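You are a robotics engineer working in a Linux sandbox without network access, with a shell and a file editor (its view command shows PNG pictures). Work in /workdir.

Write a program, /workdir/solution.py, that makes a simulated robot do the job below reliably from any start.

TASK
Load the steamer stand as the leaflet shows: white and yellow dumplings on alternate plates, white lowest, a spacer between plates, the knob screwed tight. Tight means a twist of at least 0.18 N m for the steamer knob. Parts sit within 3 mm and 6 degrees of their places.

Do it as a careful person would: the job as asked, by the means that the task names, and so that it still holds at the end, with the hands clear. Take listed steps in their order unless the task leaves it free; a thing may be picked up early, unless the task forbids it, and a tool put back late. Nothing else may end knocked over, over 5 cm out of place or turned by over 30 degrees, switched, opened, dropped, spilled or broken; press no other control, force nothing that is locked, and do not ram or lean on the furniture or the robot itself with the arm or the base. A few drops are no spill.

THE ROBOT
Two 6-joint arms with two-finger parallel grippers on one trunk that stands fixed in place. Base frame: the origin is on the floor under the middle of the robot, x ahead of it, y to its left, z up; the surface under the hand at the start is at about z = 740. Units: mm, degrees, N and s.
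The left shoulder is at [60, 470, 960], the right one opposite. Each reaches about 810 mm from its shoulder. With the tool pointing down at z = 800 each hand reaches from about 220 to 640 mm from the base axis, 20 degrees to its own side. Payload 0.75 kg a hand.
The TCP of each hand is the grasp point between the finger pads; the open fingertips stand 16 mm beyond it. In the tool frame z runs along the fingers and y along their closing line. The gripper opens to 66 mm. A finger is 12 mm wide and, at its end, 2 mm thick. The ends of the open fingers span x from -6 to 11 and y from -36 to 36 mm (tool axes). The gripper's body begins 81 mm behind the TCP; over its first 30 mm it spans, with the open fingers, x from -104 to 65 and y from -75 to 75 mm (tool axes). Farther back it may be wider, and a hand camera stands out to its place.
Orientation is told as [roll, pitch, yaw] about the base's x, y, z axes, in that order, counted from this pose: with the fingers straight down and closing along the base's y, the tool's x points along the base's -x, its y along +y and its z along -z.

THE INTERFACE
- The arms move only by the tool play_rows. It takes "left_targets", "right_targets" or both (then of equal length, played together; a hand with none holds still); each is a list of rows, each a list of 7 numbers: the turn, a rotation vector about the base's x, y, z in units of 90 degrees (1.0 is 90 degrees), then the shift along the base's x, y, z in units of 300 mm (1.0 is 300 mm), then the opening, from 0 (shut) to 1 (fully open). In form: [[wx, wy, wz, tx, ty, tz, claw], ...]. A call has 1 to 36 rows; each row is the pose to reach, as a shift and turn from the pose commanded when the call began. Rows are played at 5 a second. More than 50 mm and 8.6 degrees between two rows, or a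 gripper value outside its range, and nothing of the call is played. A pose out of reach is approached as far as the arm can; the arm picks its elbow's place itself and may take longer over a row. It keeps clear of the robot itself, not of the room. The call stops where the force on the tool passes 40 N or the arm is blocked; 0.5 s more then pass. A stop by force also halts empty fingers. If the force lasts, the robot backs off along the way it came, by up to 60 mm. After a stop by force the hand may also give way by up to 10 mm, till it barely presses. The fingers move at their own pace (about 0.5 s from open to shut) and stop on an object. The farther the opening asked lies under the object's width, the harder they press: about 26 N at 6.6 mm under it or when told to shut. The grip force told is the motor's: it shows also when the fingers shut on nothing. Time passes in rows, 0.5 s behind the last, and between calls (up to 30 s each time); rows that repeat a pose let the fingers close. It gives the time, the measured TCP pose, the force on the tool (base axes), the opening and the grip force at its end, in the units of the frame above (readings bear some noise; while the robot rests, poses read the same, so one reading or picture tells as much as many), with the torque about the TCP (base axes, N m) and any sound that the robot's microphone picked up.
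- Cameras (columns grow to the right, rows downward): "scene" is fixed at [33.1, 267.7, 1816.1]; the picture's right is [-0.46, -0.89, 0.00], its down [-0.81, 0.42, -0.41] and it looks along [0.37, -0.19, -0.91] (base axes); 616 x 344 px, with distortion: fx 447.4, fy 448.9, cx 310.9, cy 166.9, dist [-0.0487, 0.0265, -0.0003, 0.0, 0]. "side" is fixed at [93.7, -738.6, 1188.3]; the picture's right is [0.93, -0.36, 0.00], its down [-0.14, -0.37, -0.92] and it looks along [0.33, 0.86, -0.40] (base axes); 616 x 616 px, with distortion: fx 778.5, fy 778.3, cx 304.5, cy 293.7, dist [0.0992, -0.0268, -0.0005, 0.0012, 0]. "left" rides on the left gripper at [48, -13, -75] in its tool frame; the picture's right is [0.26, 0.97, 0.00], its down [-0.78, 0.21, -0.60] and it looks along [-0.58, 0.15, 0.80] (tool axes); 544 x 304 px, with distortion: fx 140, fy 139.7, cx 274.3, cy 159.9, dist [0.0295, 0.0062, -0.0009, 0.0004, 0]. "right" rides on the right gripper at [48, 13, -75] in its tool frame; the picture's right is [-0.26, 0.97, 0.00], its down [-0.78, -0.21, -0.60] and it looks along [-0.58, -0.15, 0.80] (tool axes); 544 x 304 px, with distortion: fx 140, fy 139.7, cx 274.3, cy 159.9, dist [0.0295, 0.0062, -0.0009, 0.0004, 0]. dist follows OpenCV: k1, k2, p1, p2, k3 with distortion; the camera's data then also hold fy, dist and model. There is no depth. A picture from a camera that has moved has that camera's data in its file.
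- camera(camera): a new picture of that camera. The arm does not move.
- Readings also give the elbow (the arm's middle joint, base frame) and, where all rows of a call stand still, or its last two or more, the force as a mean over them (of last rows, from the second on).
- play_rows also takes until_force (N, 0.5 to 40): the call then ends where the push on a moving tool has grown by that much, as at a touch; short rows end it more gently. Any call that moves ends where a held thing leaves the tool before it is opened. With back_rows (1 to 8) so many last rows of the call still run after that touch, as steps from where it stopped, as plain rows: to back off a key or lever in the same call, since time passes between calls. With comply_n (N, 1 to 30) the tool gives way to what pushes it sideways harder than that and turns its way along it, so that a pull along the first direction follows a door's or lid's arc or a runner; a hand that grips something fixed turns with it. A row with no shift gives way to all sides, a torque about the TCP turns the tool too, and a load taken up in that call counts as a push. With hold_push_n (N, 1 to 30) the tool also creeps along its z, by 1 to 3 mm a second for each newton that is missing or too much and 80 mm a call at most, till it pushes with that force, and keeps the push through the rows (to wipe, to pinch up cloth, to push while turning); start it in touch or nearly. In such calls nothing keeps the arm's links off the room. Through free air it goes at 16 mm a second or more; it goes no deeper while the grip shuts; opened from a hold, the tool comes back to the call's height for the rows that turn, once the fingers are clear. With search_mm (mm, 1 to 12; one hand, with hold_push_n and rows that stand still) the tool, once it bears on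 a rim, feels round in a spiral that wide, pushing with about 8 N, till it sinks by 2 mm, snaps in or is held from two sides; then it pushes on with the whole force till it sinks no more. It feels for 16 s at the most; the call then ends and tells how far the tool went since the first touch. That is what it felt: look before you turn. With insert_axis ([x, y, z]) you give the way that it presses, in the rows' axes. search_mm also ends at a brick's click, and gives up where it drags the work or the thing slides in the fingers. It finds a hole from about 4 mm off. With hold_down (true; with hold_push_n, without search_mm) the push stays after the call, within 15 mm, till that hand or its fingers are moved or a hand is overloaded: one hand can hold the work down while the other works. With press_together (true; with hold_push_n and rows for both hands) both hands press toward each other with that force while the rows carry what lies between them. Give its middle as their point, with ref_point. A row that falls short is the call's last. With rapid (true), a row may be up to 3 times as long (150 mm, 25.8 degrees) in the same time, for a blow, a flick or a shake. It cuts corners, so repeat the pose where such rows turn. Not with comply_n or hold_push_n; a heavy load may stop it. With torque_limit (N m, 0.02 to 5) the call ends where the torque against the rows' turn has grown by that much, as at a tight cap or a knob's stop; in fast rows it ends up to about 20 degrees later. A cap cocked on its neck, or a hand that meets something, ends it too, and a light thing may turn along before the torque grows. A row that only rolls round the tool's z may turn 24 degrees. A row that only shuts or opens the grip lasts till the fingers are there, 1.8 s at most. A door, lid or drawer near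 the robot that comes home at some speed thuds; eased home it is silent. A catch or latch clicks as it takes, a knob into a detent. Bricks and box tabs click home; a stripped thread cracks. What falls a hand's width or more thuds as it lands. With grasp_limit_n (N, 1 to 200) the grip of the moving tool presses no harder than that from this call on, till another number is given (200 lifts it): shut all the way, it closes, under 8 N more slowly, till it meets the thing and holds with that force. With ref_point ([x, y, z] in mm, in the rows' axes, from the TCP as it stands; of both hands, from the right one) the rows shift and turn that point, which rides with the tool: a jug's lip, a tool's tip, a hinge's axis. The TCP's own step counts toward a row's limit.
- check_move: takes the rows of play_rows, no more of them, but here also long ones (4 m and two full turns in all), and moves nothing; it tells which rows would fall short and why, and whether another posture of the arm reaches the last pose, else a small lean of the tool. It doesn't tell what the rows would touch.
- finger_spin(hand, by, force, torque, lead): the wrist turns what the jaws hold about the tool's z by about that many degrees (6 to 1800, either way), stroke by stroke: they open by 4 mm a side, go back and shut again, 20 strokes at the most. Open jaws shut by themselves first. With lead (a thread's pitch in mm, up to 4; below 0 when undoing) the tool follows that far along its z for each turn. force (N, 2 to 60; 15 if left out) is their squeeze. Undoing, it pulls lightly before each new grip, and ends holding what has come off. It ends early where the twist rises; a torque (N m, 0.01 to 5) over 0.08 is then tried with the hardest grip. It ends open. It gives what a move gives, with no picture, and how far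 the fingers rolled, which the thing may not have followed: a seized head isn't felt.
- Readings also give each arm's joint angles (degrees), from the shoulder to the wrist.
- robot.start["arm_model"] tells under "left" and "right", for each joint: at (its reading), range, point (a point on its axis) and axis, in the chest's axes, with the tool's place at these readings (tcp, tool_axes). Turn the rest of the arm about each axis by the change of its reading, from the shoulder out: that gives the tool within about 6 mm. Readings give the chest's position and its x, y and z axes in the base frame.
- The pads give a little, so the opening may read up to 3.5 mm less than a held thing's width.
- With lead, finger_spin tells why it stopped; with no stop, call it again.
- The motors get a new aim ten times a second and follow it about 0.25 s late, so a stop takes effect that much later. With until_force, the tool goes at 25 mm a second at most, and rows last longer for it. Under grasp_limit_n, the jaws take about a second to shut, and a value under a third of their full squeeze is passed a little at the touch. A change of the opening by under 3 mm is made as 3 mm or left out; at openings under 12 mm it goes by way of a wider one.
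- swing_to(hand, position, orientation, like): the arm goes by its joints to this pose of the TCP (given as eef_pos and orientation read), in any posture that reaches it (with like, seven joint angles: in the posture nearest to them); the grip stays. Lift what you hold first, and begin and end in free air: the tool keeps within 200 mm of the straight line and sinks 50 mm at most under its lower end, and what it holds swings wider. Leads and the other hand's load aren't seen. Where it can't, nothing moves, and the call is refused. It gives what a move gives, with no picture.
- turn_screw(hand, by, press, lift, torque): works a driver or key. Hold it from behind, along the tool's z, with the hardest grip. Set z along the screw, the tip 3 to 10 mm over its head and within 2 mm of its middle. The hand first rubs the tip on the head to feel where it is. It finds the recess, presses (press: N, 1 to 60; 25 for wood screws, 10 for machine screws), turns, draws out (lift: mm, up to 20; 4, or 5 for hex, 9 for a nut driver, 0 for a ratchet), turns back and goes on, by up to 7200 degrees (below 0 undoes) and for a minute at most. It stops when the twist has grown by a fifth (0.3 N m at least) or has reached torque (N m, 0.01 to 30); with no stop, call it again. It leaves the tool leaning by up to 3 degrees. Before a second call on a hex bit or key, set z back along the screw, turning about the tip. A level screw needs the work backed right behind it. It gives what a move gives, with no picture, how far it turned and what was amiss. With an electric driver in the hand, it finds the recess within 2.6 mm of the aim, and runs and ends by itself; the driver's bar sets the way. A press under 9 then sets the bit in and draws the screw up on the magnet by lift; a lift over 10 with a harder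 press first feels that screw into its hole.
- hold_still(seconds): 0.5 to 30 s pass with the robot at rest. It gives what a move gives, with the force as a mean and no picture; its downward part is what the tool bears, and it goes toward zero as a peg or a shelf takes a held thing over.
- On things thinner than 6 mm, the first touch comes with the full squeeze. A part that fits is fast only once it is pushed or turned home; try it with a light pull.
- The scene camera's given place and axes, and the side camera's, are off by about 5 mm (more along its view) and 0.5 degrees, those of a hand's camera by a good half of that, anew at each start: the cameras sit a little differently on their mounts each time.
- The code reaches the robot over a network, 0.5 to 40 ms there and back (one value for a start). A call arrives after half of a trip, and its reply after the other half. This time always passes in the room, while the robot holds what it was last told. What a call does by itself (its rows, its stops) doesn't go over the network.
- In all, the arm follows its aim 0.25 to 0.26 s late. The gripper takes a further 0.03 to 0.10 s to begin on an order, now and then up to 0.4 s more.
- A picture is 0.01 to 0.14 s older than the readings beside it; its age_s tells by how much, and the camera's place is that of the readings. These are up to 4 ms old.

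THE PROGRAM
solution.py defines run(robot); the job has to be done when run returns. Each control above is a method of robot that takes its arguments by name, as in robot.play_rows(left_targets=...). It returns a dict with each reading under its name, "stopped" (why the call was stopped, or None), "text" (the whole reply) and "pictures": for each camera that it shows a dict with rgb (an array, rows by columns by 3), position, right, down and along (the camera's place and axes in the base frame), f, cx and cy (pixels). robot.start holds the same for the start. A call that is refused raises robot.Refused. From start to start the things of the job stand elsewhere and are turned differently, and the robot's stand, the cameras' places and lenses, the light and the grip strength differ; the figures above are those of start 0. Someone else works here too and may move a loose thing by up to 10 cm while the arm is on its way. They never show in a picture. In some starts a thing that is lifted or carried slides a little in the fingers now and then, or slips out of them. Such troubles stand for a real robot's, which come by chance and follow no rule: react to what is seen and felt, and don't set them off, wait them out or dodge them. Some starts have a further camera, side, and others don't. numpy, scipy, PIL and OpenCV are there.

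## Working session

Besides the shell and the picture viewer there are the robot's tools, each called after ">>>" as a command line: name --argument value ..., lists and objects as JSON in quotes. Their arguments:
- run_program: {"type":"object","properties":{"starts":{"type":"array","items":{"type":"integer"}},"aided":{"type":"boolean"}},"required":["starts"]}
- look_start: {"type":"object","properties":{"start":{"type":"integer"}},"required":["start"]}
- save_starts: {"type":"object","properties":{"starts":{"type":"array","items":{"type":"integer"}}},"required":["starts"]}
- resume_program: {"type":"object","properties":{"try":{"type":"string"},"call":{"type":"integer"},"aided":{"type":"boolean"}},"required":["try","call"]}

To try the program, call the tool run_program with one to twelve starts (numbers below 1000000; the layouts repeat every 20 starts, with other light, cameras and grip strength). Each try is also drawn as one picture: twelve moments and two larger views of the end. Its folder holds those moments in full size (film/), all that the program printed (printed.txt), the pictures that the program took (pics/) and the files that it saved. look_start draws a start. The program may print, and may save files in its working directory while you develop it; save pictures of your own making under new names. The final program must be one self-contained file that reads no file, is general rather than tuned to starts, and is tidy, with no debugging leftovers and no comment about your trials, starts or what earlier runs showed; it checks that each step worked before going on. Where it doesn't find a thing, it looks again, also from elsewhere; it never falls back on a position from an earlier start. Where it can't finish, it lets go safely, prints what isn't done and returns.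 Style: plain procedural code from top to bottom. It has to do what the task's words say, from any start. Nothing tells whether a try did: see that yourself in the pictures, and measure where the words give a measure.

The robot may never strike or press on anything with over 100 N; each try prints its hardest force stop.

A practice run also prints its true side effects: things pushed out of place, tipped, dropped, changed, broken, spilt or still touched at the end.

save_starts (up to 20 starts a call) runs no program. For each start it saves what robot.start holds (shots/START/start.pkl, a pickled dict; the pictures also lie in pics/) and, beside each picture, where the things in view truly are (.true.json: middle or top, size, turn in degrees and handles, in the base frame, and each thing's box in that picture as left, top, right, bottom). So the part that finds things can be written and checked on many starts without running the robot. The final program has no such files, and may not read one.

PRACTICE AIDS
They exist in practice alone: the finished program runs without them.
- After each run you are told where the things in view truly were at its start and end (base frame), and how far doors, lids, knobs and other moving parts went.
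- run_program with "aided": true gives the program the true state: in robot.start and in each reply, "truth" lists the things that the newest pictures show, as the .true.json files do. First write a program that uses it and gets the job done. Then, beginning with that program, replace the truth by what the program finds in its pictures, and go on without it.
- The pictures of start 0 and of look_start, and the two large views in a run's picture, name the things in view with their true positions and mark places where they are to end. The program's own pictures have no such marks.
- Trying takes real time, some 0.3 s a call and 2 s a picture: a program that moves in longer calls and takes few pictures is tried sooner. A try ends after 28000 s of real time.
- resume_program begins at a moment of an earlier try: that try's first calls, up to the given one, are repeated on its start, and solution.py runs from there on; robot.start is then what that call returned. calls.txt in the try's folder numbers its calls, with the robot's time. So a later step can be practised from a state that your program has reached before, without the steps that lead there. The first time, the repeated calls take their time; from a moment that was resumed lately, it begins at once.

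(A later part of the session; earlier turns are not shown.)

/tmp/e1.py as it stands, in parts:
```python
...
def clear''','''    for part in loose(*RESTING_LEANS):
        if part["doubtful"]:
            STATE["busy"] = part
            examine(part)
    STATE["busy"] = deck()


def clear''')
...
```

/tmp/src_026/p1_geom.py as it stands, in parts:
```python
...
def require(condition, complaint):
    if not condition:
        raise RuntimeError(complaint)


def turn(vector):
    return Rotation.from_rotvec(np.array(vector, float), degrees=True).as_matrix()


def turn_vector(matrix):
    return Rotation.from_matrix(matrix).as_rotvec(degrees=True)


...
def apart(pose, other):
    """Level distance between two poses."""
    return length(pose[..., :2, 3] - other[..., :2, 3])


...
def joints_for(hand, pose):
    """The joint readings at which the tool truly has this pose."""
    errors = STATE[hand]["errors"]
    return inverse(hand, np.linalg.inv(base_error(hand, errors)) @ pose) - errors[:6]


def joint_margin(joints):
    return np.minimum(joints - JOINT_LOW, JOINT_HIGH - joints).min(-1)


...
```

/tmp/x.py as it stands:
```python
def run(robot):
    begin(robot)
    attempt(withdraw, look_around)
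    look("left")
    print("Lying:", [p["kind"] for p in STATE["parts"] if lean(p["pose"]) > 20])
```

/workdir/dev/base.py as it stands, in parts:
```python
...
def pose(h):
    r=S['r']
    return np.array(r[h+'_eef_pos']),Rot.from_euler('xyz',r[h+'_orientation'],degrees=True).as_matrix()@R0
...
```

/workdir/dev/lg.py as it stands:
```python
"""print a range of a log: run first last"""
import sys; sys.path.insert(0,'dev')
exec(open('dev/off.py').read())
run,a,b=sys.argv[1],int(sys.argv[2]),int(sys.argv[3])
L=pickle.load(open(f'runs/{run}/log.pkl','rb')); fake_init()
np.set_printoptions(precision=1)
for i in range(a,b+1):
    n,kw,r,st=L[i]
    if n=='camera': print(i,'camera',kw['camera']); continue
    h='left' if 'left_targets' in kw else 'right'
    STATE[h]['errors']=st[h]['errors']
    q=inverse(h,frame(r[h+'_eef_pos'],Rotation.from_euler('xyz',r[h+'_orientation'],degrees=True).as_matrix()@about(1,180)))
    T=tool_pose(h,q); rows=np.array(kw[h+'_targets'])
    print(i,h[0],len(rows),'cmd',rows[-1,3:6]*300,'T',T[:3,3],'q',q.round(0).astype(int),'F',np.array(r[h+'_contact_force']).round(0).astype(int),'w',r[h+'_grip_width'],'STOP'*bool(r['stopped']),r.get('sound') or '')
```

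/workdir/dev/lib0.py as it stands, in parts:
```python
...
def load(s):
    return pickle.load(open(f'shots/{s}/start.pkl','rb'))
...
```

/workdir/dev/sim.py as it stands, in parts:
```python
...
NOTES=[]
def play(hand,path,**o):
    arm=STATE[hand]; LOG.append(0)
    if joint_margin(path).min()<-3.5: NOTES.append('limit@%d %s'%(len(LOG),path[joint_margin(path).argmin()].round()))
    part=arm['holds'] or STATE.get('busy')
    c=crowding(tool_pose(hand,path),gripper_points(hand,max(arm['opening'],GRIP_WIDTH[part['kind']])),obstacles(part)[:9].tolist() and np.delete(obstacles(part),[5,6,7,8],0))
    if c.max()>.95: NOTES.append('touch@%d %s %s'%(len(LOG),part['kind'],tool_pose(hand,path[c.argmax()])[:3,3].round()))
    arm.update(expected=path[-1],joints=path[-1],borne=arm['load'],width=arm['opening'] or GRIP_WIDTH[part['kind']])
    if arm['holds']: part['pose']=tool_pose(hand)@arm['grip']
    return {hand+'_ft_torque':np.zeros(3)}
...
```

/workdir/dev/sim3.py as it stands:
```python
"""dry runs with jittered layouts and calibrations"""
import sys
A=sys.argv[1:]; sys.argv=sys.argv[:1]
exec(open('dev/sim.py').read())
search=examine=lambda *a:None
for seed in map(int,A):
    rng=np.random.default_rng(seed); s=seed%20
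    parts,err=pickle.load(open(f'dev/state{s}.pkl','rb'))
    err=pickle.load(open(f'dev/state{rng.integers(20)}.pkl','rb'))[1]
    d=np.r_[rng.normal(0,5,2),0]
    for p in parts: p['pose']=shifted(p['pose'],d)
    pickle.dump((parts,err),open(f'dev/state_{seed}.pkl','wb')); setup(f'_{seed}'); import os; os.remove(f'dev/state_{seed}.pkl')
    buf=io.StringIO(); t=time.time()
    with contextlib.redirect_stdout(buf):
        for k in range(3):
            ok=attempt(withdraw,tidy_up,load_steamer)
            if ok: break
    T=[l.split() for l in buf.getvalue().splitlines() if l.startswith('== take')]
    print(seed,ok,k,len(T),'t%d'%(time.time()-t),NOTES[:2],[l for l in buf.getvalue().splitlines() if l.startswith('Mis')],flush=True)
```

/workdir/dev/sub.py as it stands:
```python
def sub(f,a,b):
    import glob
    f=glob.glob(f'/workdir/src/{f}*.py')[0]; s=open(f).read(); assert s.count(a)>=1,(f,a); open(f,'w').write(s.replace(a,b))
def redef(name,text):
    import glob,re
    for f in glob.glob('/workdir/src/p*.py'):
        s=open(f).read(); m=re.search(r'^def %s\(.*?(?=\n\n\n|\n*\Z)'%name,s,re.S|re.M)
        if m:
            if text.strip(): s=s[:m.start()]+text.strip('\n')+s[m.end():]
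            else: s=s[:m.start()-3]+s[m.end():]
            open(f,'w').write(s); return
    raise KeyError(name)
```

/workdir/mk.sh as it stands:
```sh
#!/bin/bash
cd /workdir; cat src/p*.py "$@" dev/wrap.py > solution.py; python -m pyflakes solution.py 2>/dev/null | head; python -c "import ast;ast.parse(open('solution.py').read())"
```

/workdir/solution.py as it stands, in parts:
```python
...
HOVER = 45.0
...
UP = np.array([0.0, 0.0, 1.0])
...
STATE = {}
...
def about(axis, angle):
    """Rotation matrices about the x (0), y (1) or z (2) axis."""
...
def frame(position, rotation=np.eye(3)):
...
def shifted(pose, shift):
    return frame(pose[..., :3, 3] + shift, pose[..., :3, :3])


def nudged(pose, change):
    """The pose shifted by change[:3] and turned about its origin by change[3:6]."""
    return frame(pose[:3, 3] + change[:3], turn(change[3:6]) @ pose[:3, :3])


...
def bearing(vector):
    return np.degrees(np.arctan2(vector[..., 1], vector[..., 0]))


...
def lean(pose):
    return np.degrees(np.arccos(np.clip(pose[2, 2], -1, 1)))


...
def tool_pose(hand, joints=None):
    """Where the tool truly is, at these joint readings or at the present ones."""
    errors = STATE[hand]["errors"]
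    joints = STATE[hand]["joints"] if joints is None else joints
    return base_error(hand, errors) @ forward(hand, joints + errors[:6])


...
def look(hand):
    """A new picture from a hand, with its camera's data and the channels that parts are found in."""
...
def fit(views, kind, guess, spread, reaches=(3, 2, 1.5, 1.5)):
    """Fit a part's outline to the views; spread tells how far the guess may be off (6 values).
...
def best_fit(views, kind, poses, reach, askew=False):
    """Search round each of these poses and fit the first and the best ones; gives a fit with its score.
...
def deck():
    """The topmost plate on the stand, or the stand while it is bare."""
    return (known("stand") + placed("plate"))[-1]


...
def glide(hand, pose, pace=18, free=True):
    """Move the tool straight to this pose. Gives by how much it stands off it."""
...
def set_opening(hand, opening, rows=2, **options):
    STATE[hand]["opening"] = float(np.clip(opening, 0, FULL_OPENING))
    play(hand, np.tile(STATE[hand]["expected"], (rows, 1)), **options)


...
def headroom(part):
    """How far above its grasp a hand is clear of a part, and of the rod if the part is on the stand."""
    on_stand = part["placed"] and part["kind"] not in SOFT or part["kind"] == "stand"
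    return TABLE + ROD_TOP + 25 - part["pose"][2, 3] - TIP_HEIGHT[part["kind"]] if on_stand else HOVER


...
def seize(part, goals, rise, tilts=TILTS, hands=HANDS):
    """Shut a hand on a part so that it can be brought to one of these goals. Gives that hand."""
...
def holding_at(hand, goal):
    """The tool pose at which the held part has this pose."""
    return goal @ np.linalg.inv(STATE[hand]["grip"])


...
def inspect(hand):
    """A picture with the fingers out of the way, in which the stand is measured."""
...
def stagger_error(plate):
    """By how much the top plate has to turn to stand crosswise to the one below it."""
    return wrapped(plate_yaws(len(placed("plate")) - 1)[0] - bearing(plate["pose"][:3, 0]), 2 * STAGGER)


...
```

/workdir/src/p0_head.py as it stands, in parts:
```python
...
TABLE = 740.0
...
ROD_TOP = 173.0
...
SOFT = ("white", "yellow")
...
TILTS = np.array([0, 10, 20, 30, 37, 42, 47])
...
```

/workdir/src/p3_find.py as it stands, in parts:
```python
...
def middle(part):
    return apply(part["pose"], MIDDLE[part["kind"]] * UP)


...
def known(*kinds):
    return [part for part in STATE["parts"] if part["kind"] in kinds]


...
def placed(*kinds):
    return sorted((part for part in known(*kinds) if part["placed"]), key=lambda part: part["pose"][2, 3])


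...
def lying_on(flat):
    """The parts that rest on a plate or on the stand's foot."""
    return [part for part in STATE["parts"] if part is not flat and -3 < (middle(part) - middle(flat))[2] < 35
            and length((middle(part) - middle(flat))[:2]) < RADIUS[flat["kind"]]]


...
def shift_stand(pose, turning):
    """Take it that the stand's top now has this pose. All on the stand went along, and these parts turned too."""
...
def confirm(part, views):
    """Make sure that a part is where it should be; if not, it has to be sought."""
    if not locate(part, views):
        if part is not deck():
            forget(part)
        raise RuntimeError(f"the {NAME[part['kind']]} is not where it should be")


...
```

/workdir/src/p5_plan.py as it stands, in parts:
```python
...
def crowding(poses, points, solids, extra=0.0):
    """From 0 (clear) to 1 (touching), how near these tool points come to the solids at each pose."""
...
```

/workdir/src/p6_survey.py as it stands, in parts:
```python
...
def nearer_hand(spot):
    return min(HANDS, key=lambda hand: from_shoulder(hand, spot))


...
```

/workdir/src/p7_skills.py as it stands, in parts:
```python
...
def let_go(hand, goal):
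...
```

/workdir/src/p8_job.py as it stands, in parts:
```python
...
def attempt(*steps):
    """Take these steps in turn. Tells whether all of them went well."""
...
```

View /workdir/v/a.png

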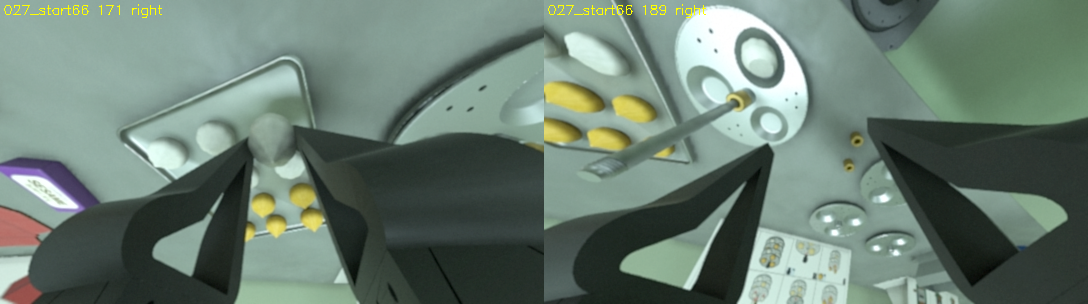

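```bash
cd /workdir && cp -r src /tmp/src_027 && cat dev/res.py && cat > dev/k1.py <<'E'
def yaw(tag):
    v=look('right'); f=fit([v],'plate',best_fit([v],'plate',deck()['pose']@frame([0,0,0],about(2,[0,-5,5,-10,10,-15,15])),6)['pose'],[3,3,3,3,3,5])
    print('Y',tag,'yaw %.1f lean %.1f'%(bearing(f['pose'][:3,0]),lean(f['pose'])),f['pose'][:3,3].round(1),'hand %.1f'%bearing(tool_pose('right')[:3,1]))
def body():
    plate=deck()
    for k in range(2):
        yaw('before')
        hand = seize(plate, plate["pose"][None], headroom(plate))
        yaw('gripped')
        goal = nudged(plate["pose"], np.eye(6)[5] * stagger_error(plate))
        glide(hand, holding_at(hand, goal), 4, free=False)
        yaw('turned')
        plate['pose']=goal; STATE[hand].update(holds=None)
        set_opening(hand,32,3)
        yaw('opened')
        glide(hand, shifted(tool_pose(hand), HOVER * UP), 25)
        yaw('lifted')
        inspect(hand)
E
python dev/res.py 027_start64 625 dev/k1.py; tail -60 solution.py | head -30 | cut -c1-150
```

```text
"""res.py run call body.py : build a solution that resumes with the logged state at a camera call"""
import sys,pickle,base64,zlib,subprocess
run,c,body=sys.argv[1],int(sys.argv[2]),open(sys.argv[3]).read()
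L=pickle.load(open(f'/workdir/runs/{run}/log.pkl','rb')); st=L[c][3]
if 'full' in st: full=st['full']
else:
    full={h:dict(st[h],mounts=[]) for h in ('left','right')}; full.update(parts=st['parts'],far=600,twists=[],screwed=0.)
    for h in ('left','right'):
        if full[h]['holds']: full[h]['holds']=min(full['parts'],key=lambda p:abs(p['pose']-full[h]['holds']['pose']).sum())
open('/tmp/x.py','w').write(f'''
import base64,zlib,pickle
def run(robot):
    STATE.clear(); STATE.update(pickle.loads(zlib.decompress(base64.b64decode({base64.b64encode(zlib.compress(pickle.dumps(full)))!r}))),robot=robot)
    body(robot)
'''+body)
subprocess.run(['/workdir/mk.sh','/tmp/x.py'])
import base64,zlib,pickle
def run(robot):
    STATE.clear(); STATE.update(pickle.loads(zlib.decompress(base64.b64decode(b'eJzlnQk4VX3X/5GxiFLGREUdKmUoGtg70zlmQoYyz7PM89AgohANMiRjSFHSIH6HU9JJdS
    body(robot)
def yaw(tag):
    v=look('right'); f=fit([v],'plate',best_fit([v],'plate',deck()['pose']@frame([0,0,0],about(2,[0,-5,5,-10,10,-15,15])),6)['pose'],[3,3,3,3,3,5])
    print('Y',tag,'yaw %.1f lean %.1f'%(bearing(f['pose'][:3,0]),lean(f['pose'])),f['pose'][:3,3].round(1),'hand %.1f'%bearing(tool_pose('right')[:3,1
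def body():
    plate=deck()
    for k in range(2):
        yaw('before')
        hand = seize(plate, plate["pose"][None], headroom(plate))
        yaw('gripped')
        goal = nudged(plate["pose"], np.eye(6)[5] * stagger_error(plate))
        glide(hand, holding_at(hand, goal), 4, free=False)
        yaw('turned')
        plate['pose']=goal; STATE[hand].update(holds=None)
        set_opening(hand,32,3)
        yaw('opened')
        glide(hand, shifted(tool_pose(hand), HOVER * UP), 25)
        yaw('lifted')
        inspect(hand)


# ======== development wrapper ========
import copy, pickle, time, traceback
np.set_printoptions(suppress=True, precision=2, linewidth=200)
LOG = []
def small(p): return {'kind': p['kind'], 'pose': p['pose'].copy(), 'placed': p.get('placed')}
class Logged:
```

```bash
cd /workdir && sed -i 's/^def body():/def body(robot):/' dev/k1.py && python dev/res.py 027_start64 625 dev/k1.py && sed -n '624,628p' runs/027_start64/calls.txt | cut -c1-100
```

```text
624 942.7 s play_rows
625 942.7 s camera
626 944.0 s play_rows
627 944.0 s camera
628 945.2 s play_rows
```

>>> resume_program --try "027_start64" --call 625

```text
start 64: the program ran to its end; ended at 966 s after 32 calls; force stops 0; side effects: none; picture: runs/028_start64/film.png
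truly, at the start (base frame, mm): steamer stand middle [448.0, -59.0, 826.0], turned -116.0 degrees; steamer plate middle [316.0, 175.0, 754.0], turned -90.0 degrees; white dumpling middle [341.0, -274.0, 759.0], turned 29.0 degrees; white dumpling middle [345.0, -334.0, 759.0], turned 55.0 degrees; white dumpling middle [348.0, -391.0, 759.0], turned -47.0 degrees; brass spacer middle [264.0, 66.0, 750.0], turned -61.0 degrees; steamer plate middle [527.0, 185.0, 754.0], turned -82.0 degrees; yellow dumpling middle [453.0, -266.0, 759.0], turned 7.0 degrees; yellow dumpling middle [458.0, -322.0, 759.0], turned -152.0 degrees; yellow dumpling middle [463.0, -381.0, 759.0], turned 127.0 degrees; brass spacer middle [254.0, 2.0, 750.0], turned -88.0 degrees; steamer plate middle [316.0, 355.0, 754.0], turned -40.0 degrees; white dumpling middle [397.0, -271.0, 759.0], turned -117.0 degrees; white dumpling middle [401.0, -327.0, 759.0], turned 17.0 degrees; white dumpling middle [405.0, -384.0, 759.0], turned 57.0 degrees; brass spacer middle [236.0, -40.0, 750.0], turned -65.0 degrees
truly, at the end (base frame, mm): steamer stand middle [424.0, -78.0, 826.0], turned -114.0 degrees; steamer plate middle [425.0, -78.0, 889.0], turned -18.0 degrees; white dumpling middle [397.0, -47.0, 768.0], turned 120.0 degrees; white dumpling middle [467.0, -70.0, 852.0], turned 156.0 degrees; white dumpling middle [410.0, -119.0, 852.0], turned -127.0 degrees; brass spacer middle [425.0, -78.0, 788.0], turned -56.0 degrees; steamer plate middle [424.0, -78.0, 805.0], turned -140.0 degrees; yellow dumpling middle [450.0, -111.0, 810.0], turned -5.0 degrees; yellow dumpling middle [439.0, -38.0, 810.0], turned -113.0 degrees; yellow dumpling middle [463.0, -381.0, 759.0], turned 127.0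 degrees; brass spacer middle [424.0, -78.0, 830.0], turned -120.0 degrees; steamer plate middle [424.0, -78.0, 763.0], turned 42.0 degrees; white dumpling middle [465.0, -70.0, 768.0], turned -121.0 degrees; white dumpling middle [412.0, -119.0, 768.0], turned -14.0 degrees; white dumpling middle [396.0, -46.0, 852.0], turned 146.0 degrees; brass spacer middle [425.0, -78.0, 872.0], turned -105.0 degrees
Y turned yaw 72.3 lean 0.4 [427.1 -76.7 875.3] hand -69.3
Y opened yaw 72.3 lean 0.3 [427.3 -76.8 875.3] hand -69.5
Y lifted yaw 72.3 lean 0.1 [427.  -76.6 874.8] hand -69.6
Y before yaw 72.3 lean 0.3 [426.9 -76.6 875.2] hand -69.4
Y gripped yaw 72.3 lean 0.4 [427.6 -76.7 875.1] hand -69.6
Y turned yaw 71.8 lean 0.7 [427.6 -76.7 875.3] hand -70.2
Y opened yaw 71.8 lean 0.3 [427.6 -76.8 875.1] hand -69.8
Y lifted yaw 71.9 lean 0.2 [427.5 -76.8 875.1] hand -70.2
calls 33 pics 14 cpu 3
```

```bash
cd /workdir && head -8 runs/028_start64/trace.txt | cut -c1-130; cat > dev/k2.py <<'E'
def body(robot):
    attempt(square_plate)
E
python dev/res.py 027_start64 625 dev/k2.py
```

```text
Y before yaw 79.1 lean 0.2 [427.3 -77.1 875.2] hand -76.9
== take plate 2 right head 20 tilt 30
  locate 3 right plate [427.31 -76.87 875.17] [ 0.23 -0.63] yaw 79.1 score 0.89 share 0.91 
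  width 18.2
Y gripped yaw 79.3 lean 0.4 [427.  -77.1 875.4] hand -62.3
Y turned yaw 72.3 lean 0.4 [427.1 -76.7 875.3] hand -69.3
Y opened yaw 72.3 lean 0.3 [427.3 -76.8 875.3] hand -69.5
Y lifted yaw 72.3 lean 0.1 [427.  -76.6 874.8] hand -69.6
```

>>> resume_program --try "027_start64" --call 625

```text
start 64: the program ran to its end; ended at 943 s after 0 calls; force stops 0; side effects: none; picture: runs/029_start64/film.png
truly, at the start (base frame, mm): steamer stand middle [448.0, -59.0, 826.0], turned -116.0 degrees; steamer plate middle [316.0, 175.0, 754.0], turned -90.0 degrees; white dumpling middle [341.0, -274.0, 759.0], turned 29.0 degrees; white dumpling middle [345.0, -334.0, 759.0], turned 55.0 degrees; white dumpling middle [348.0, -391.0, 759.0], turned -47.0 degrees; brass spacer middle [264.0, 66.0, 750.0], turned -61.0 degrees; steamer plate middle [527.0, 185.0, 754.0], turned -82.0 degrees; yellow dumpling middle [453.0, -266.0, 759.0], turned 7.0 degrees; yellow dumpling middle [458.0, -322.0, 759.0], turned -152.0 degrees; yellow dumpling middle [463.0, -381.0, 759.0], turned 127.0 degrees; brass spacer middle [254.0, 2.0, 750.0], turned -88.0 degrees; steamer plate middle [316.0, 355.0, 754.0], turned -40.0 degrees; white dumpling middle [397.0, -271.0, 759.0], turned -117.0 degrees; white dumpling middle [401.0, -327.0, 759.0], turned 17.0 degrees; white dumpling middle [405.0, -384.0, 759.0], turned 57.0 degrees; brass spacer middle [236.0, -40.0, 750.0], turned -65.0 degrees
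truly, at the end (base frame, mm): steamer stand middle [424.0, -78.0, 826.0], turned -114.0 degrees; steamer plate middle [425.0, -79.0, 889.0], turned -11.0 degrees; white dumpling middle [397.0, -47.0, 768.0], turned 120.0 degrees; white dumpling middle [467.0, -70.0, 852.0], turned 156.0 degrees; steamer plate middle [424.0, -78.0, 805.0], turned -140.0 degrees; yellow dumpling middle [439.0, -38.0, 810.0], turned -113.0 degrees; yellow dumpling middle [463.0, -381.0, 759.0], turned 127.0 degrees; steamer plate middle [424.0, -78.0, 763.0], turned 42.0 degrees; white dumpling middle [465.0, -70.0, 768.0], turned -121.0 degrees; white dumpling middle [396.0, -46.0, 852.0], turned 146.0 degrees; steamer plate middle [425.0, -78.0, 847.0], turned -79.0 degrees; yellow dumpling middle [382.0, -86.0, 810.0], turned 106.0 degrees; yellow dumpling middle [516.0, -319.0, 759.0], turned -37.0 degrees; yellow dumpling middle [520.0, -376.0, 759.0], turned 46.0 degrees; steamer knob middle [302.0, -166.0, 757.0], turned -58.0 degrees; hopper middle [468.0, 575.0, 780.0], turned 0.0 degrees

calls 1 pics 0 cpu 0
```

```bash
cd /workdir && cat runs/029_start64/trace.txt | cut -c1-130; python dev/lg.py 029_start64 1 11 | cut -c1-130;  python dev/lg.py 028_start64 1 14 | cut -c1-130
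```

```text
1 camera right
2 r 3 cmd [-0.6 -2.  -4. ] T [421.3 -77.6 953.7] q [  52   20   88  -20   48 -131] F [10 14 -1] w 31.9  
3 camera right
4 r 3 cmd [  1.1  -1.6 -43.9] T [422.8 -79.3 931.4] q [  51   21   92  -17   42 -140] F [0 3 6] w 31.9  
5 r 3 cmd [  0.1  -0.7 -14.7] T [422.3 -80.  916.1] q [  51   22   94  -17   39 -139] F [1 2 6] w 31.9  
6 r 3 cmd [-0.1  0.  -8.2] T [422.7 -80.2 907.8] q [  50   22   94  -17   38 -140] F [1 3 6] w 31.9  
7 r 3 cmd [0. 0. 0.] T [421.6 -79.9 906.5] q [  50   22   94  -17   38 -140] F [-7 -6  1] w 18.2  
8 camera right
9 r 3 cmd [-0.4  3.8  2.7] T [421.6 -78.8 906.7] q [  52   23   93  -22   41 -129] F [ -8 -12   0] w 18.2  
10 camera right
11 r 3 cmd [0. 0. 0.] T [421.7 -78.8 906.6] q [  52   23   93  -22   41 -129] F [-3 -4  2] w 32.2  
12 camera right
13 r 3 cmd [-1.1  0.7 65.1] T [421.2 -77.5 949.2] q [  52   21   88  -19   48 -132] F [-1  0 -8] w 32.2  
14 camera rightTraceback (most recent call last):
  File "/workdir/dev/lg.py", line 8, in <module>
    n,kw,r,st=L[i]
              ~^^^
IndexError: list index out of range
```

```bash
cd /workdir && python - <<'E'
import sys; sys.path.insert(0,'dev')
from sub import sub, redef
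sub('p8','''def slide_stand(spot):
    top = deck()
    goal = shifted(top["pose"], (spot - middle(top)) * [1, 1, 0])
    print("stand shift", middle(top), spot)  # DEBUG
    hand = seize(top, goal[None], headroom(top), TILTS[-1:], [nearer_hand(spot)])
    glide(hand, holding_at(hand, goal), 8, free=False)
    shift_stand(goal, lying_on(top))
    let_go(hand, goal)
    inspect(hand)
''','''def shove_deck(hand, goal, pace):
    """Slide or turn the gripped top of the stand to this pose, let it go and measure it."""
    target = goal @ np.linalg.inv(deck()["pose"]) @ tool_pose(hand)
    shift_stand(goal, lying_on(deck()))
    glide(hand, target, pace, free=False)
    let_go(hand, goal)
    inspect(hand)


def slide_stand(spot):
    top = deck()
    goal = shifted(top["pose"], (spot - middle(top)) * [1, 1, 0])
    print("stand shift", middle(top), spot)  # DEBUG
    shove_deck(seize(top, goal[None], headroom(top), TILTS[-1:], [nearer_hand(spot)]), goal, 8)
''')
sub('p8','''        goal = nudged(plate["pose"], np.eye(6)[5] * stagger_error(plate))
        glide(hand, holding_at(hand, goal), 4, free=False)
        let_go(hand, goal)
        inspect(hand)
''','''        # The shutting fingers may turn the hub until its flats lie against them.
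        confirm(plate, [look(hand)])
        shove_deck(hand, nudged(plate["pose"], np.eye(6)[5] * stagger_error(plate)), 4)
''')
sub('p5','''        nearness = crowding(tool_pose(hand, np.linspace(*stops, 40)), points, solids, 12).max()
        routes.append((nearness + 0.001 * level, rises, stops))
        if nearness < 0.1:
            break
    _, rises, stops = min(routes, key=lambda route: route[0])
''','''        way = tool_pose(hand, np.linspace(*stops, 40))
        # Where the arm does not reach this high above an end, that leg runs aslant.
        legs = [straight(end, top)[2:] for end, top in zip(ends, way[[0, -1]]) if apart(end, top) > 4]
        nearness = crowding(np.concatenate([way, *legs]), points, solids, 12).max()
        routes.append((nearness + 0.001 * level, nearness, rises, stops))
        if nearness < 0.1:
            break
    _, nearness, rises, stops = min(routes, key=lambda route: route[0] + (route[1] > 0.9))
    require(nearness < 1 or not arm["holds"], "there is no free way for the hand and what it holds")
''')
sub('p5','''    cost = np.exp(-abs(margin) / 8) + swerve + (1 + load) * stretch ** 2
''','''    # Close to the rod, the way in and out leads over its top.
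    over = shifted(poses, np.maximum(TABLE + ROD_TOP + 35 - poses[..., 2:3, 3], 0) * UP)
    boxed_in = (apart(poses, deck()["pose"]) < 110) & (joint_margin(joints_for(hand, over)) < 0)
    cost = np.exp(-abs(margin) / 8) + swerve + (1 + load) * stretch ** 2 + 5 * boxed_in
''')
sub('p4','''    start = tool_pose(hand, STATE[hand]["expected"])
    shares = np.linspace(0, 1, 25)[1:, None]
    axes = turn(shares * turn_vector(pose[:3, :3] @ start[:3, :3].T)) @ start[:3, :3]
    route = joints_for(hand, frame(start[:3, 3] + shares * (pose[:3, 3] - start[:3, 3]), axes))
''','''    route = joints_for(hand, straight(tool_pose(hand, STATE[hand]["expected"]), pose))
''')
sub('p1','''def grid(reach, step):''','''def straight(start, end):
    """Evenly spaced poses that lead from one pose to another."""
    shares = np.linspace(0, 1, 25)[1:, None]
    axes = turn(shares * turn_vector(end[:3, :3] @ start[:3, :3].T)) @ start[:3, :3]
    return frame(start[:3, 3] + shares * (end[:3, 3] - start[:3, 3]), axes)


def grid(reach, step):''')
E
sed -n '169,183p' src/p3*.py
# finer dry-run collision test, with the held part and an off-nominal first plate
python - <<'E'
s=open('/workdir/dev/sim.py').read()
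s=s.replace("c=crowding(tool_pose(hand,path),","path=np.linspace(np.vstack([arm['expected'],path[:-1]]),path,5,axis=1)[:,1:].reshape(-1,6)\n    c=crowding(tool_pose(hand,path),")
open('/workdir/dev/sim.py','w').write(s)
s=open('/workdir/dev/sim3.py').read()
s=s.replace("for seed in map(int,A):","_yaws=plate_yaws\nplate_yaws=lambda level:_yaws(level)+(0 if placed('plate') else OFF)\nfor seed in map(int,A):").replace("s=seed%20\n","s=seed%20; OFF=rng.uniform(-14,14)\n").replace("print(seed,ok,k,len(T),","print(seed,ok,k,len(T),'off%d'%OFF,")
open('/workdir/dev/sim3.py','w').write(s)
E
grep "locate.*plate" runs/027_start66/trace.txt | head -4 | cut -c1-110
(python dev/sim3.py $(seq 200 2 246) > /tmp/s1.txt 2>&1 &) ; timeout 540 python dev/sim3.py $(seq 201 2 247) > /tmp/s2.txt 2>&1; sleep 20; cat /tmp/s1.txt /tmp/s2.txt | wc -l;  cat /tmp/s1.txt /tmp/s2.txt | grep -v "True 0 .*\[\] \[\]" | cut -c1-250
```

```text
def placed(*kinds):
    return sorted((part for part in known(*kinds) if part["placed"]), key=lambda part: part["pose"][2, 3])


def deck():
    """The topmost plate on the stand, or the stand while it is bare."""
    return (known("stand") + placed("plate"))[-1]


def lying_on(flat):
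    """The parts that rest on a plate or on the stand's foot."""
    return [part for part in STATE["parts"] if part is not flat and -3 < (middle(part) - middle(flat))[2] < 35
            and length((middle(part) - middle(flat))[:2]) < RADIUS[flat["kind"]]]


  locate 106 left plate [414.18 378.86 740.53] [-0.37 -0.16] yaw 45.5 score 0.81 share 0.92 
  locate 132 left plate [452.48 -98.7  749.24] [-0.34 -0.61] yaw -63.9 score 0.96 share 0.98 
  locate 135 right plate [452.79 -99.89 749.24] [ 0.31 -1.19] yaw -63.8 score 0.94 share 0.98 
  locate 163 right plate [452.88 -99.8  749.34] [0.09 0.09] yaw -63.7 score 0.92 share 0.99 
48
```

```bash
cd /workdir && cat > dev/k3.py <<'E'
import sys
A=sys.argv[1:]; sys.argv=sys.argv[:1]
exec(open('dev/sim.py').read())
search=examine=lambda *a:None
for a in A:
    run,c=a.split(':'); L=pickle.load(open(f'runs/{run}/log.pkl','rb'))
    if c=='p': c=next(i for i,l in enumerate(L) if l[0]=='camera' and sum(p['kind']=='spacer' and p['placed'] for p in l[3]['parts']))
    STATE.clear(); STATE.update(L[int(c)][3]['full'],robot=types.SimpleNamespace(Refused=KeyError)); NOTES.clear(); del L
    _plan=plan; C=[]
    def plan(*a):
        r=_plan(*a)
        if STATE['left']['holds'] or STATE['right']['holds']: C.append(round(float(r[3]),1))
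        return r
    buf=io.StringIO()
    with contextlib.redirect_stdout(buf): ok=attempt(load_steamer)
    plan=_plan
    T=[l.split() for l in buf.getvalue().splitlines() if l.startswith('== take')]
    print(run,ok,' '.join((l[2][:2].upper() if l[4]=='left' else l[2][:2])+l[-1] for l in T),'worst',sorted(C)[-3:],NOTES[:2],[l for l in buf.getvalue().splitlines() if l.startswith('Mis')],flush=True)
E
python dev/k3.py $(for s in 66 59 60 61 62 64 65 67 70 78; do echo 027_start$s:p; done)
```

```text
027_start66 True wh37 wh30 wh20 KN20 PL47 sp20 ye37 ye30 ye20 PL47 SP47 wh30 wh20 wh30 PL47 ye30 ye30 ye30 kn0 worst [2.4, 2.7, 3.4] [] []
027_start59 True WH42 wh20 wh30 PL47 sp30 ye30 ye20 ye20 PL37 SP30 wh37 wh30 wh37 PL30 ye47 ye30 ye30 KN0 worst [0.8, 0.8, 2.5] [] []
027_start60 True WH37 wh37 wh37 PL47 SP47 ye42 ye37 ye30 PL37 sp37 wh42 wh37 wh37 PL42 ye47 ye42 ye37 KN0 worst [0.7, 0.7, 6.2] [] []
027_start61 True wh42 wh30 wh30 PL47 sp20 ye37 ye20 ye20 PL47 sp20 wh30 wh30 wh30 PL47 ye30 ye30 ye20 kn0 worst [1.1, 1.2, 1.4] [] []
027_start62 True wh37 wh30 wh30 PL47 sp30 ye42 ye20 ye20 PL42 sp30 wh30 wh30 wh37 PL42 ye42 ye20 ye20 kn0 worst [1.1, 1.2, 1.5] [] []
027_start64 True wh37 wh30 wh37 PL47 sp20 ye42 ye20 ye30 PL47 sp30 wh37 wh30 wh30 PL47 ye20 ye30 ye20 kn0 worst [1.5, 1.5, 1.8] [] []
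027_start65 True wh37 wh30 wh20 KN10 PL47 sp20 ye42 ye20 ye20 PL47 SP47 wh37 wh30 wh20 PL47 ye37 ye20 ye20 kn0 worst [1.4, 1.5, 1.6] [] []
027_start67 True wh37 wh30 wh30 KN10 PL47 SP37 ye37 ye30 ye20 PL42 SP37 wh30 wh30 wh30 PL47 ye42 ye20 ye20 kn0 worst [1.1, 1.1, 1.2] [] []
027_start70 True wh37 WH42 wh37 wh30 KN42 PL47 SP30 ye37 YE47 ye42 ye30 PL37 sp37 wh47 wh47 wh30 PL30 ye47 ye47 ye42 KN0 worst [0.7, 0.8, 1.1] [] []
027_start78 True wh42 wh30 wh20 PL47 sp20 ye42 ye37 ye20 PL47 sp30 wh30 wh30 wh30 PL47 ye30 ye20 ye20 kn0 worst [1.5, 1.8, 2.0] [] []
```

```bash
cd /workdir && grep -B3 "take knob" runs/027_start78/trace.txt | cut -c1-110; C=$(grep -B2 "take knob" runs/027_start78/trace.txt | grep locate | tail -1 | awk '{print $2}'); echo $C; cat > dev/k4.py <<'E'
def body(robot):
    for d in ([-30,35,0],[25,15,0]):
        attempt(lambda: slide_stand(middle(deck())+d))
        print('Deck',middle(deck()),'stand',middle(known('stand')[0]),'stagger %.1f'%stagger_error(deck()),[round(float(apart(p['pose'],deck()['pose']))) for p in known(*SOFT)][:6])
E
python dev/res.py 027_start78 $C dev/k4.py
```

```text
  locate 552 right plate [439.66 -81.76 875.18] [-0.13 -0.03] yaw -46.6 score 0.91 share 0.95 
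  locate 552 right yellow [397.85 -92.64 878.75] [ 0.01 -0.91] yaw 30.1 score 0.94 share 1.00 
  off by [ 0.01 -0.91]
== take knob 553 right head 10 tilt 0
552
```

>>> resume_program --try "027_start78" --call 552

```text
start 78: the program ran to its end; ended at 898 s after 16 calls; force stops 0; side effects: none; picture: runs/030_start78/film.png
truly, at the start (base frame, mm): steamer stand middle [484.0, -33.0, 826.0], turned -100.0 degrees; steamer plate middle [316.0, 175.0, 754.0], turned -90.0 degrees; white dumpling middle [392.0, -216.0, 759.0], turned 32.0 degrees; white dumpling middle [399.0, -276.0, 759.0], turned 58.0 degrees; white dumpling middle [404.0, -332.0, 759.0], turned -44.0 degrees; brass spacer middle [250.0, 35.0, 750.0], turned 132.0 degrees; steamer plate middle [503.0, 172.0, 754.0], turned -64.0 degrees; yellow dumpling middle [504.0, -203.0, 759.0], turned 10.0 degrees; yellow dumpling middle [511.0, -259.0, 759.0], turned -150.0 degrees; yellow dumpling middle [518.0, -318.0, 759.0], turned 130.0 degrees; brass spacer middle [356.0, -40.0, 750.0], turned -46.0 degrees; steamer plate middle [316.0, 355.0, 754.0], turned -40.0 degrees; white dumpling middle [448.0, -210.0, 759.0], turned -115.0 degrees; white dumpling middle [454.0, -266.0, 759.0], turned 20.0 degrees; white dumpling middle [460.0, -323.0, 759.0], turned 59.0 degrees; brass spacer middle [326.0, -87.0, 750.0], turned -146.0 degrees
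truly, at the end (base frame, mm): steamer stand middle [440.0, -80.0, 826.0], turned -95.0 degrees; steamer plate middle [440.0, -80.0, 805.0], turned -16.0 degrees; white dumpling middle [482.0, -71.0, 768.0], turned 21.0 degrees; white dumpling middle [479.0, -70.0, 852.0], turned 155.0 degrees; white dumpling middle [425.0, -118.0, 852.0], turned 33.0 degrees; brass spacer middle [440.0, -80.0, 872.0], turned 94.0 degrees; steamer plate middle [440.0, -80.0, 889.0], turned 179.0 degrees; yellow dumpling middle [451.0, -41.0, 810.0], turned -106.0 degrees; yellow dumpling middle [398.0, -93.0, 810.0], turned -132.0 degrees; yellow dumpling middle [441.0, -121.0, 898.0], turned -118.0 degrees; brass spacer middle [440.0, -80.0, 788.0], turned -28.0 degrees; steamer plate middle [440.0, -80.0, 763.0], turned 164.0 degrees; white dumpling middle [410.0, -51.0, 768.0], turned -91.0 degrees; white dumpling middle [428.0, -122.0, 768.0], turned 79.0 degrees; white dumpling middle [411.0, -45.0, 852.0], turned -168.0 degrees; brass spacer middle [440.0, -80.0, 830.0], turned -98.0 degrees
Mishap: the plate is not where it should be.
Deck [409.79 -46.73 889.3 ] stand [409.79 -46.73 745.55] stagger 1.5 [42, 44, 44, 43, 43, 43]
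Mishap: the plate is not where it should be.
Deck [409.79 -46.73 889.3 ] stand [409.79 -46.73 745.55] stagger 1.5 [42, 44, 44, 43, 43, 43]
calls 17 pics 3 cpu 1
```

```bash
cd /workdir && C=$(grep "locate.* yellow.* 79[0-9]\.[0-9]* *\]" runs/027_start78/trace.txt | tail -1 | awk '{print $2}'); echo $C; python dev/res.py 027_start78 $C dev/k4.py
```

```text
343
```

>>> resume_program --try "027_start78" --call 343

```text
start 78: the program ran to its end; ended at 628 s after 28 calls; force stops 0; side effects: none; picture: runs/031_start78/film.png
truly, at the start (base frame, mm): steamer stand middle [484.0, -33.0, 826.0], turned -100.0 degrees; steamer plate middle [316.0, 175.0, 754.0], turned -90.0 degrees; white dumpling middle [392.0, -216.0, 759.0], turned 32.0 degrees; white dumpling middle [399.0, -276.0, 759.0], turned 58.0 degrees; white dumpling middle [404.0, -332.0, 759.0], turned -44.0 degrees; brass spacer middle [250.0, 35.0, 750.0], turned 132.0 degrees; steamer plate middle [503.0, 172.0, 754.0], turned -64.0 degrees; yellow dumpling middle [504.0, -203.0, 759.0], turned 10.0 degrees; yellow dumpling middle [511.0, -259.0, 759.0], turned -150.0 degrees; yellow dumpling middle [518.0, -318.0, 759.0], turned 130.0 degrees; brass spacer middle [356.0, -40.0, 750.0], turned -46.0 degrees; steamer plate middle [316.0, 355.0, 754.0], turned -40.0 degrees; white dumpling middle [448.0, -210.0, 759.0], turned -115.0 degrees; white dumpling middle [454.0, -266.0, 759.0], turned 20.0 degrees; white dumpling middle [460.0, -323.0, 759.0], turned 59.0 degrees; brass spacer middle [326.0, -87.0, 750.0], turned -146.0 degrees
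truly, at the end (base frame, mm): steamer stand middle [439.0, -40.0, 826.0], turned -91.0 degrees; steamer plate middle [439.0, -39.0, 805.0], turned -15.0 degrees; white dumpling middle [481.0, -27.0, 768.0], turned 24.0 degrees; white dumpling middle [399.0, -276.0, 759.0], turned 58.0 degrees; white dumpling middle [404.0, -332.0, 759.0], turned -44.0 degrees; brass spacer middle [250.0, 35.0, 750.0], turned 132.0 degrees; steamer plate middle [503.0, 172.0, 754.0], turned -64.0 degrees; yellow dumpling middle [450.0, 1.0, 810.0], turned -111.0 degrees; yellow dumpling middle [397.0, -51.0, 810.0], turned -132.0 degrees; yellow dumpling middle [518.0, -318.0, 759.0], turned 130.0 degrees; brass spacer middle [439.0, -40.0, 788.0], turned -23.0 degrees; steamer plate middle [439.0, -40.0, 763.0], turned 168.0 degrees; white dumpling middle [407.0, -13.0, 768.0], turned -82.0 degrees; white dumpling middle [430.0, -83.0, 768.0], turned 83.0 degrees; white dumpling middle [460.0, -323.0, 759.0], turned 59.0 degrees; brass spacer middle [439.0, -39.0, 830.0], turned -93.0 degrees
Deck [418.25 -55.   805.3 ] stand [418.25 -55.   745.55] stagger 0.7 [42, 283, 43, 43, 251, 301]
Deck [438.74 -41.28 805.3 ] stand [438.74 -41.28 745.55] stagger 0.2 [42, 290, 43, 43, 251, 304]
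calls 29 pics 4 cpu 1
```

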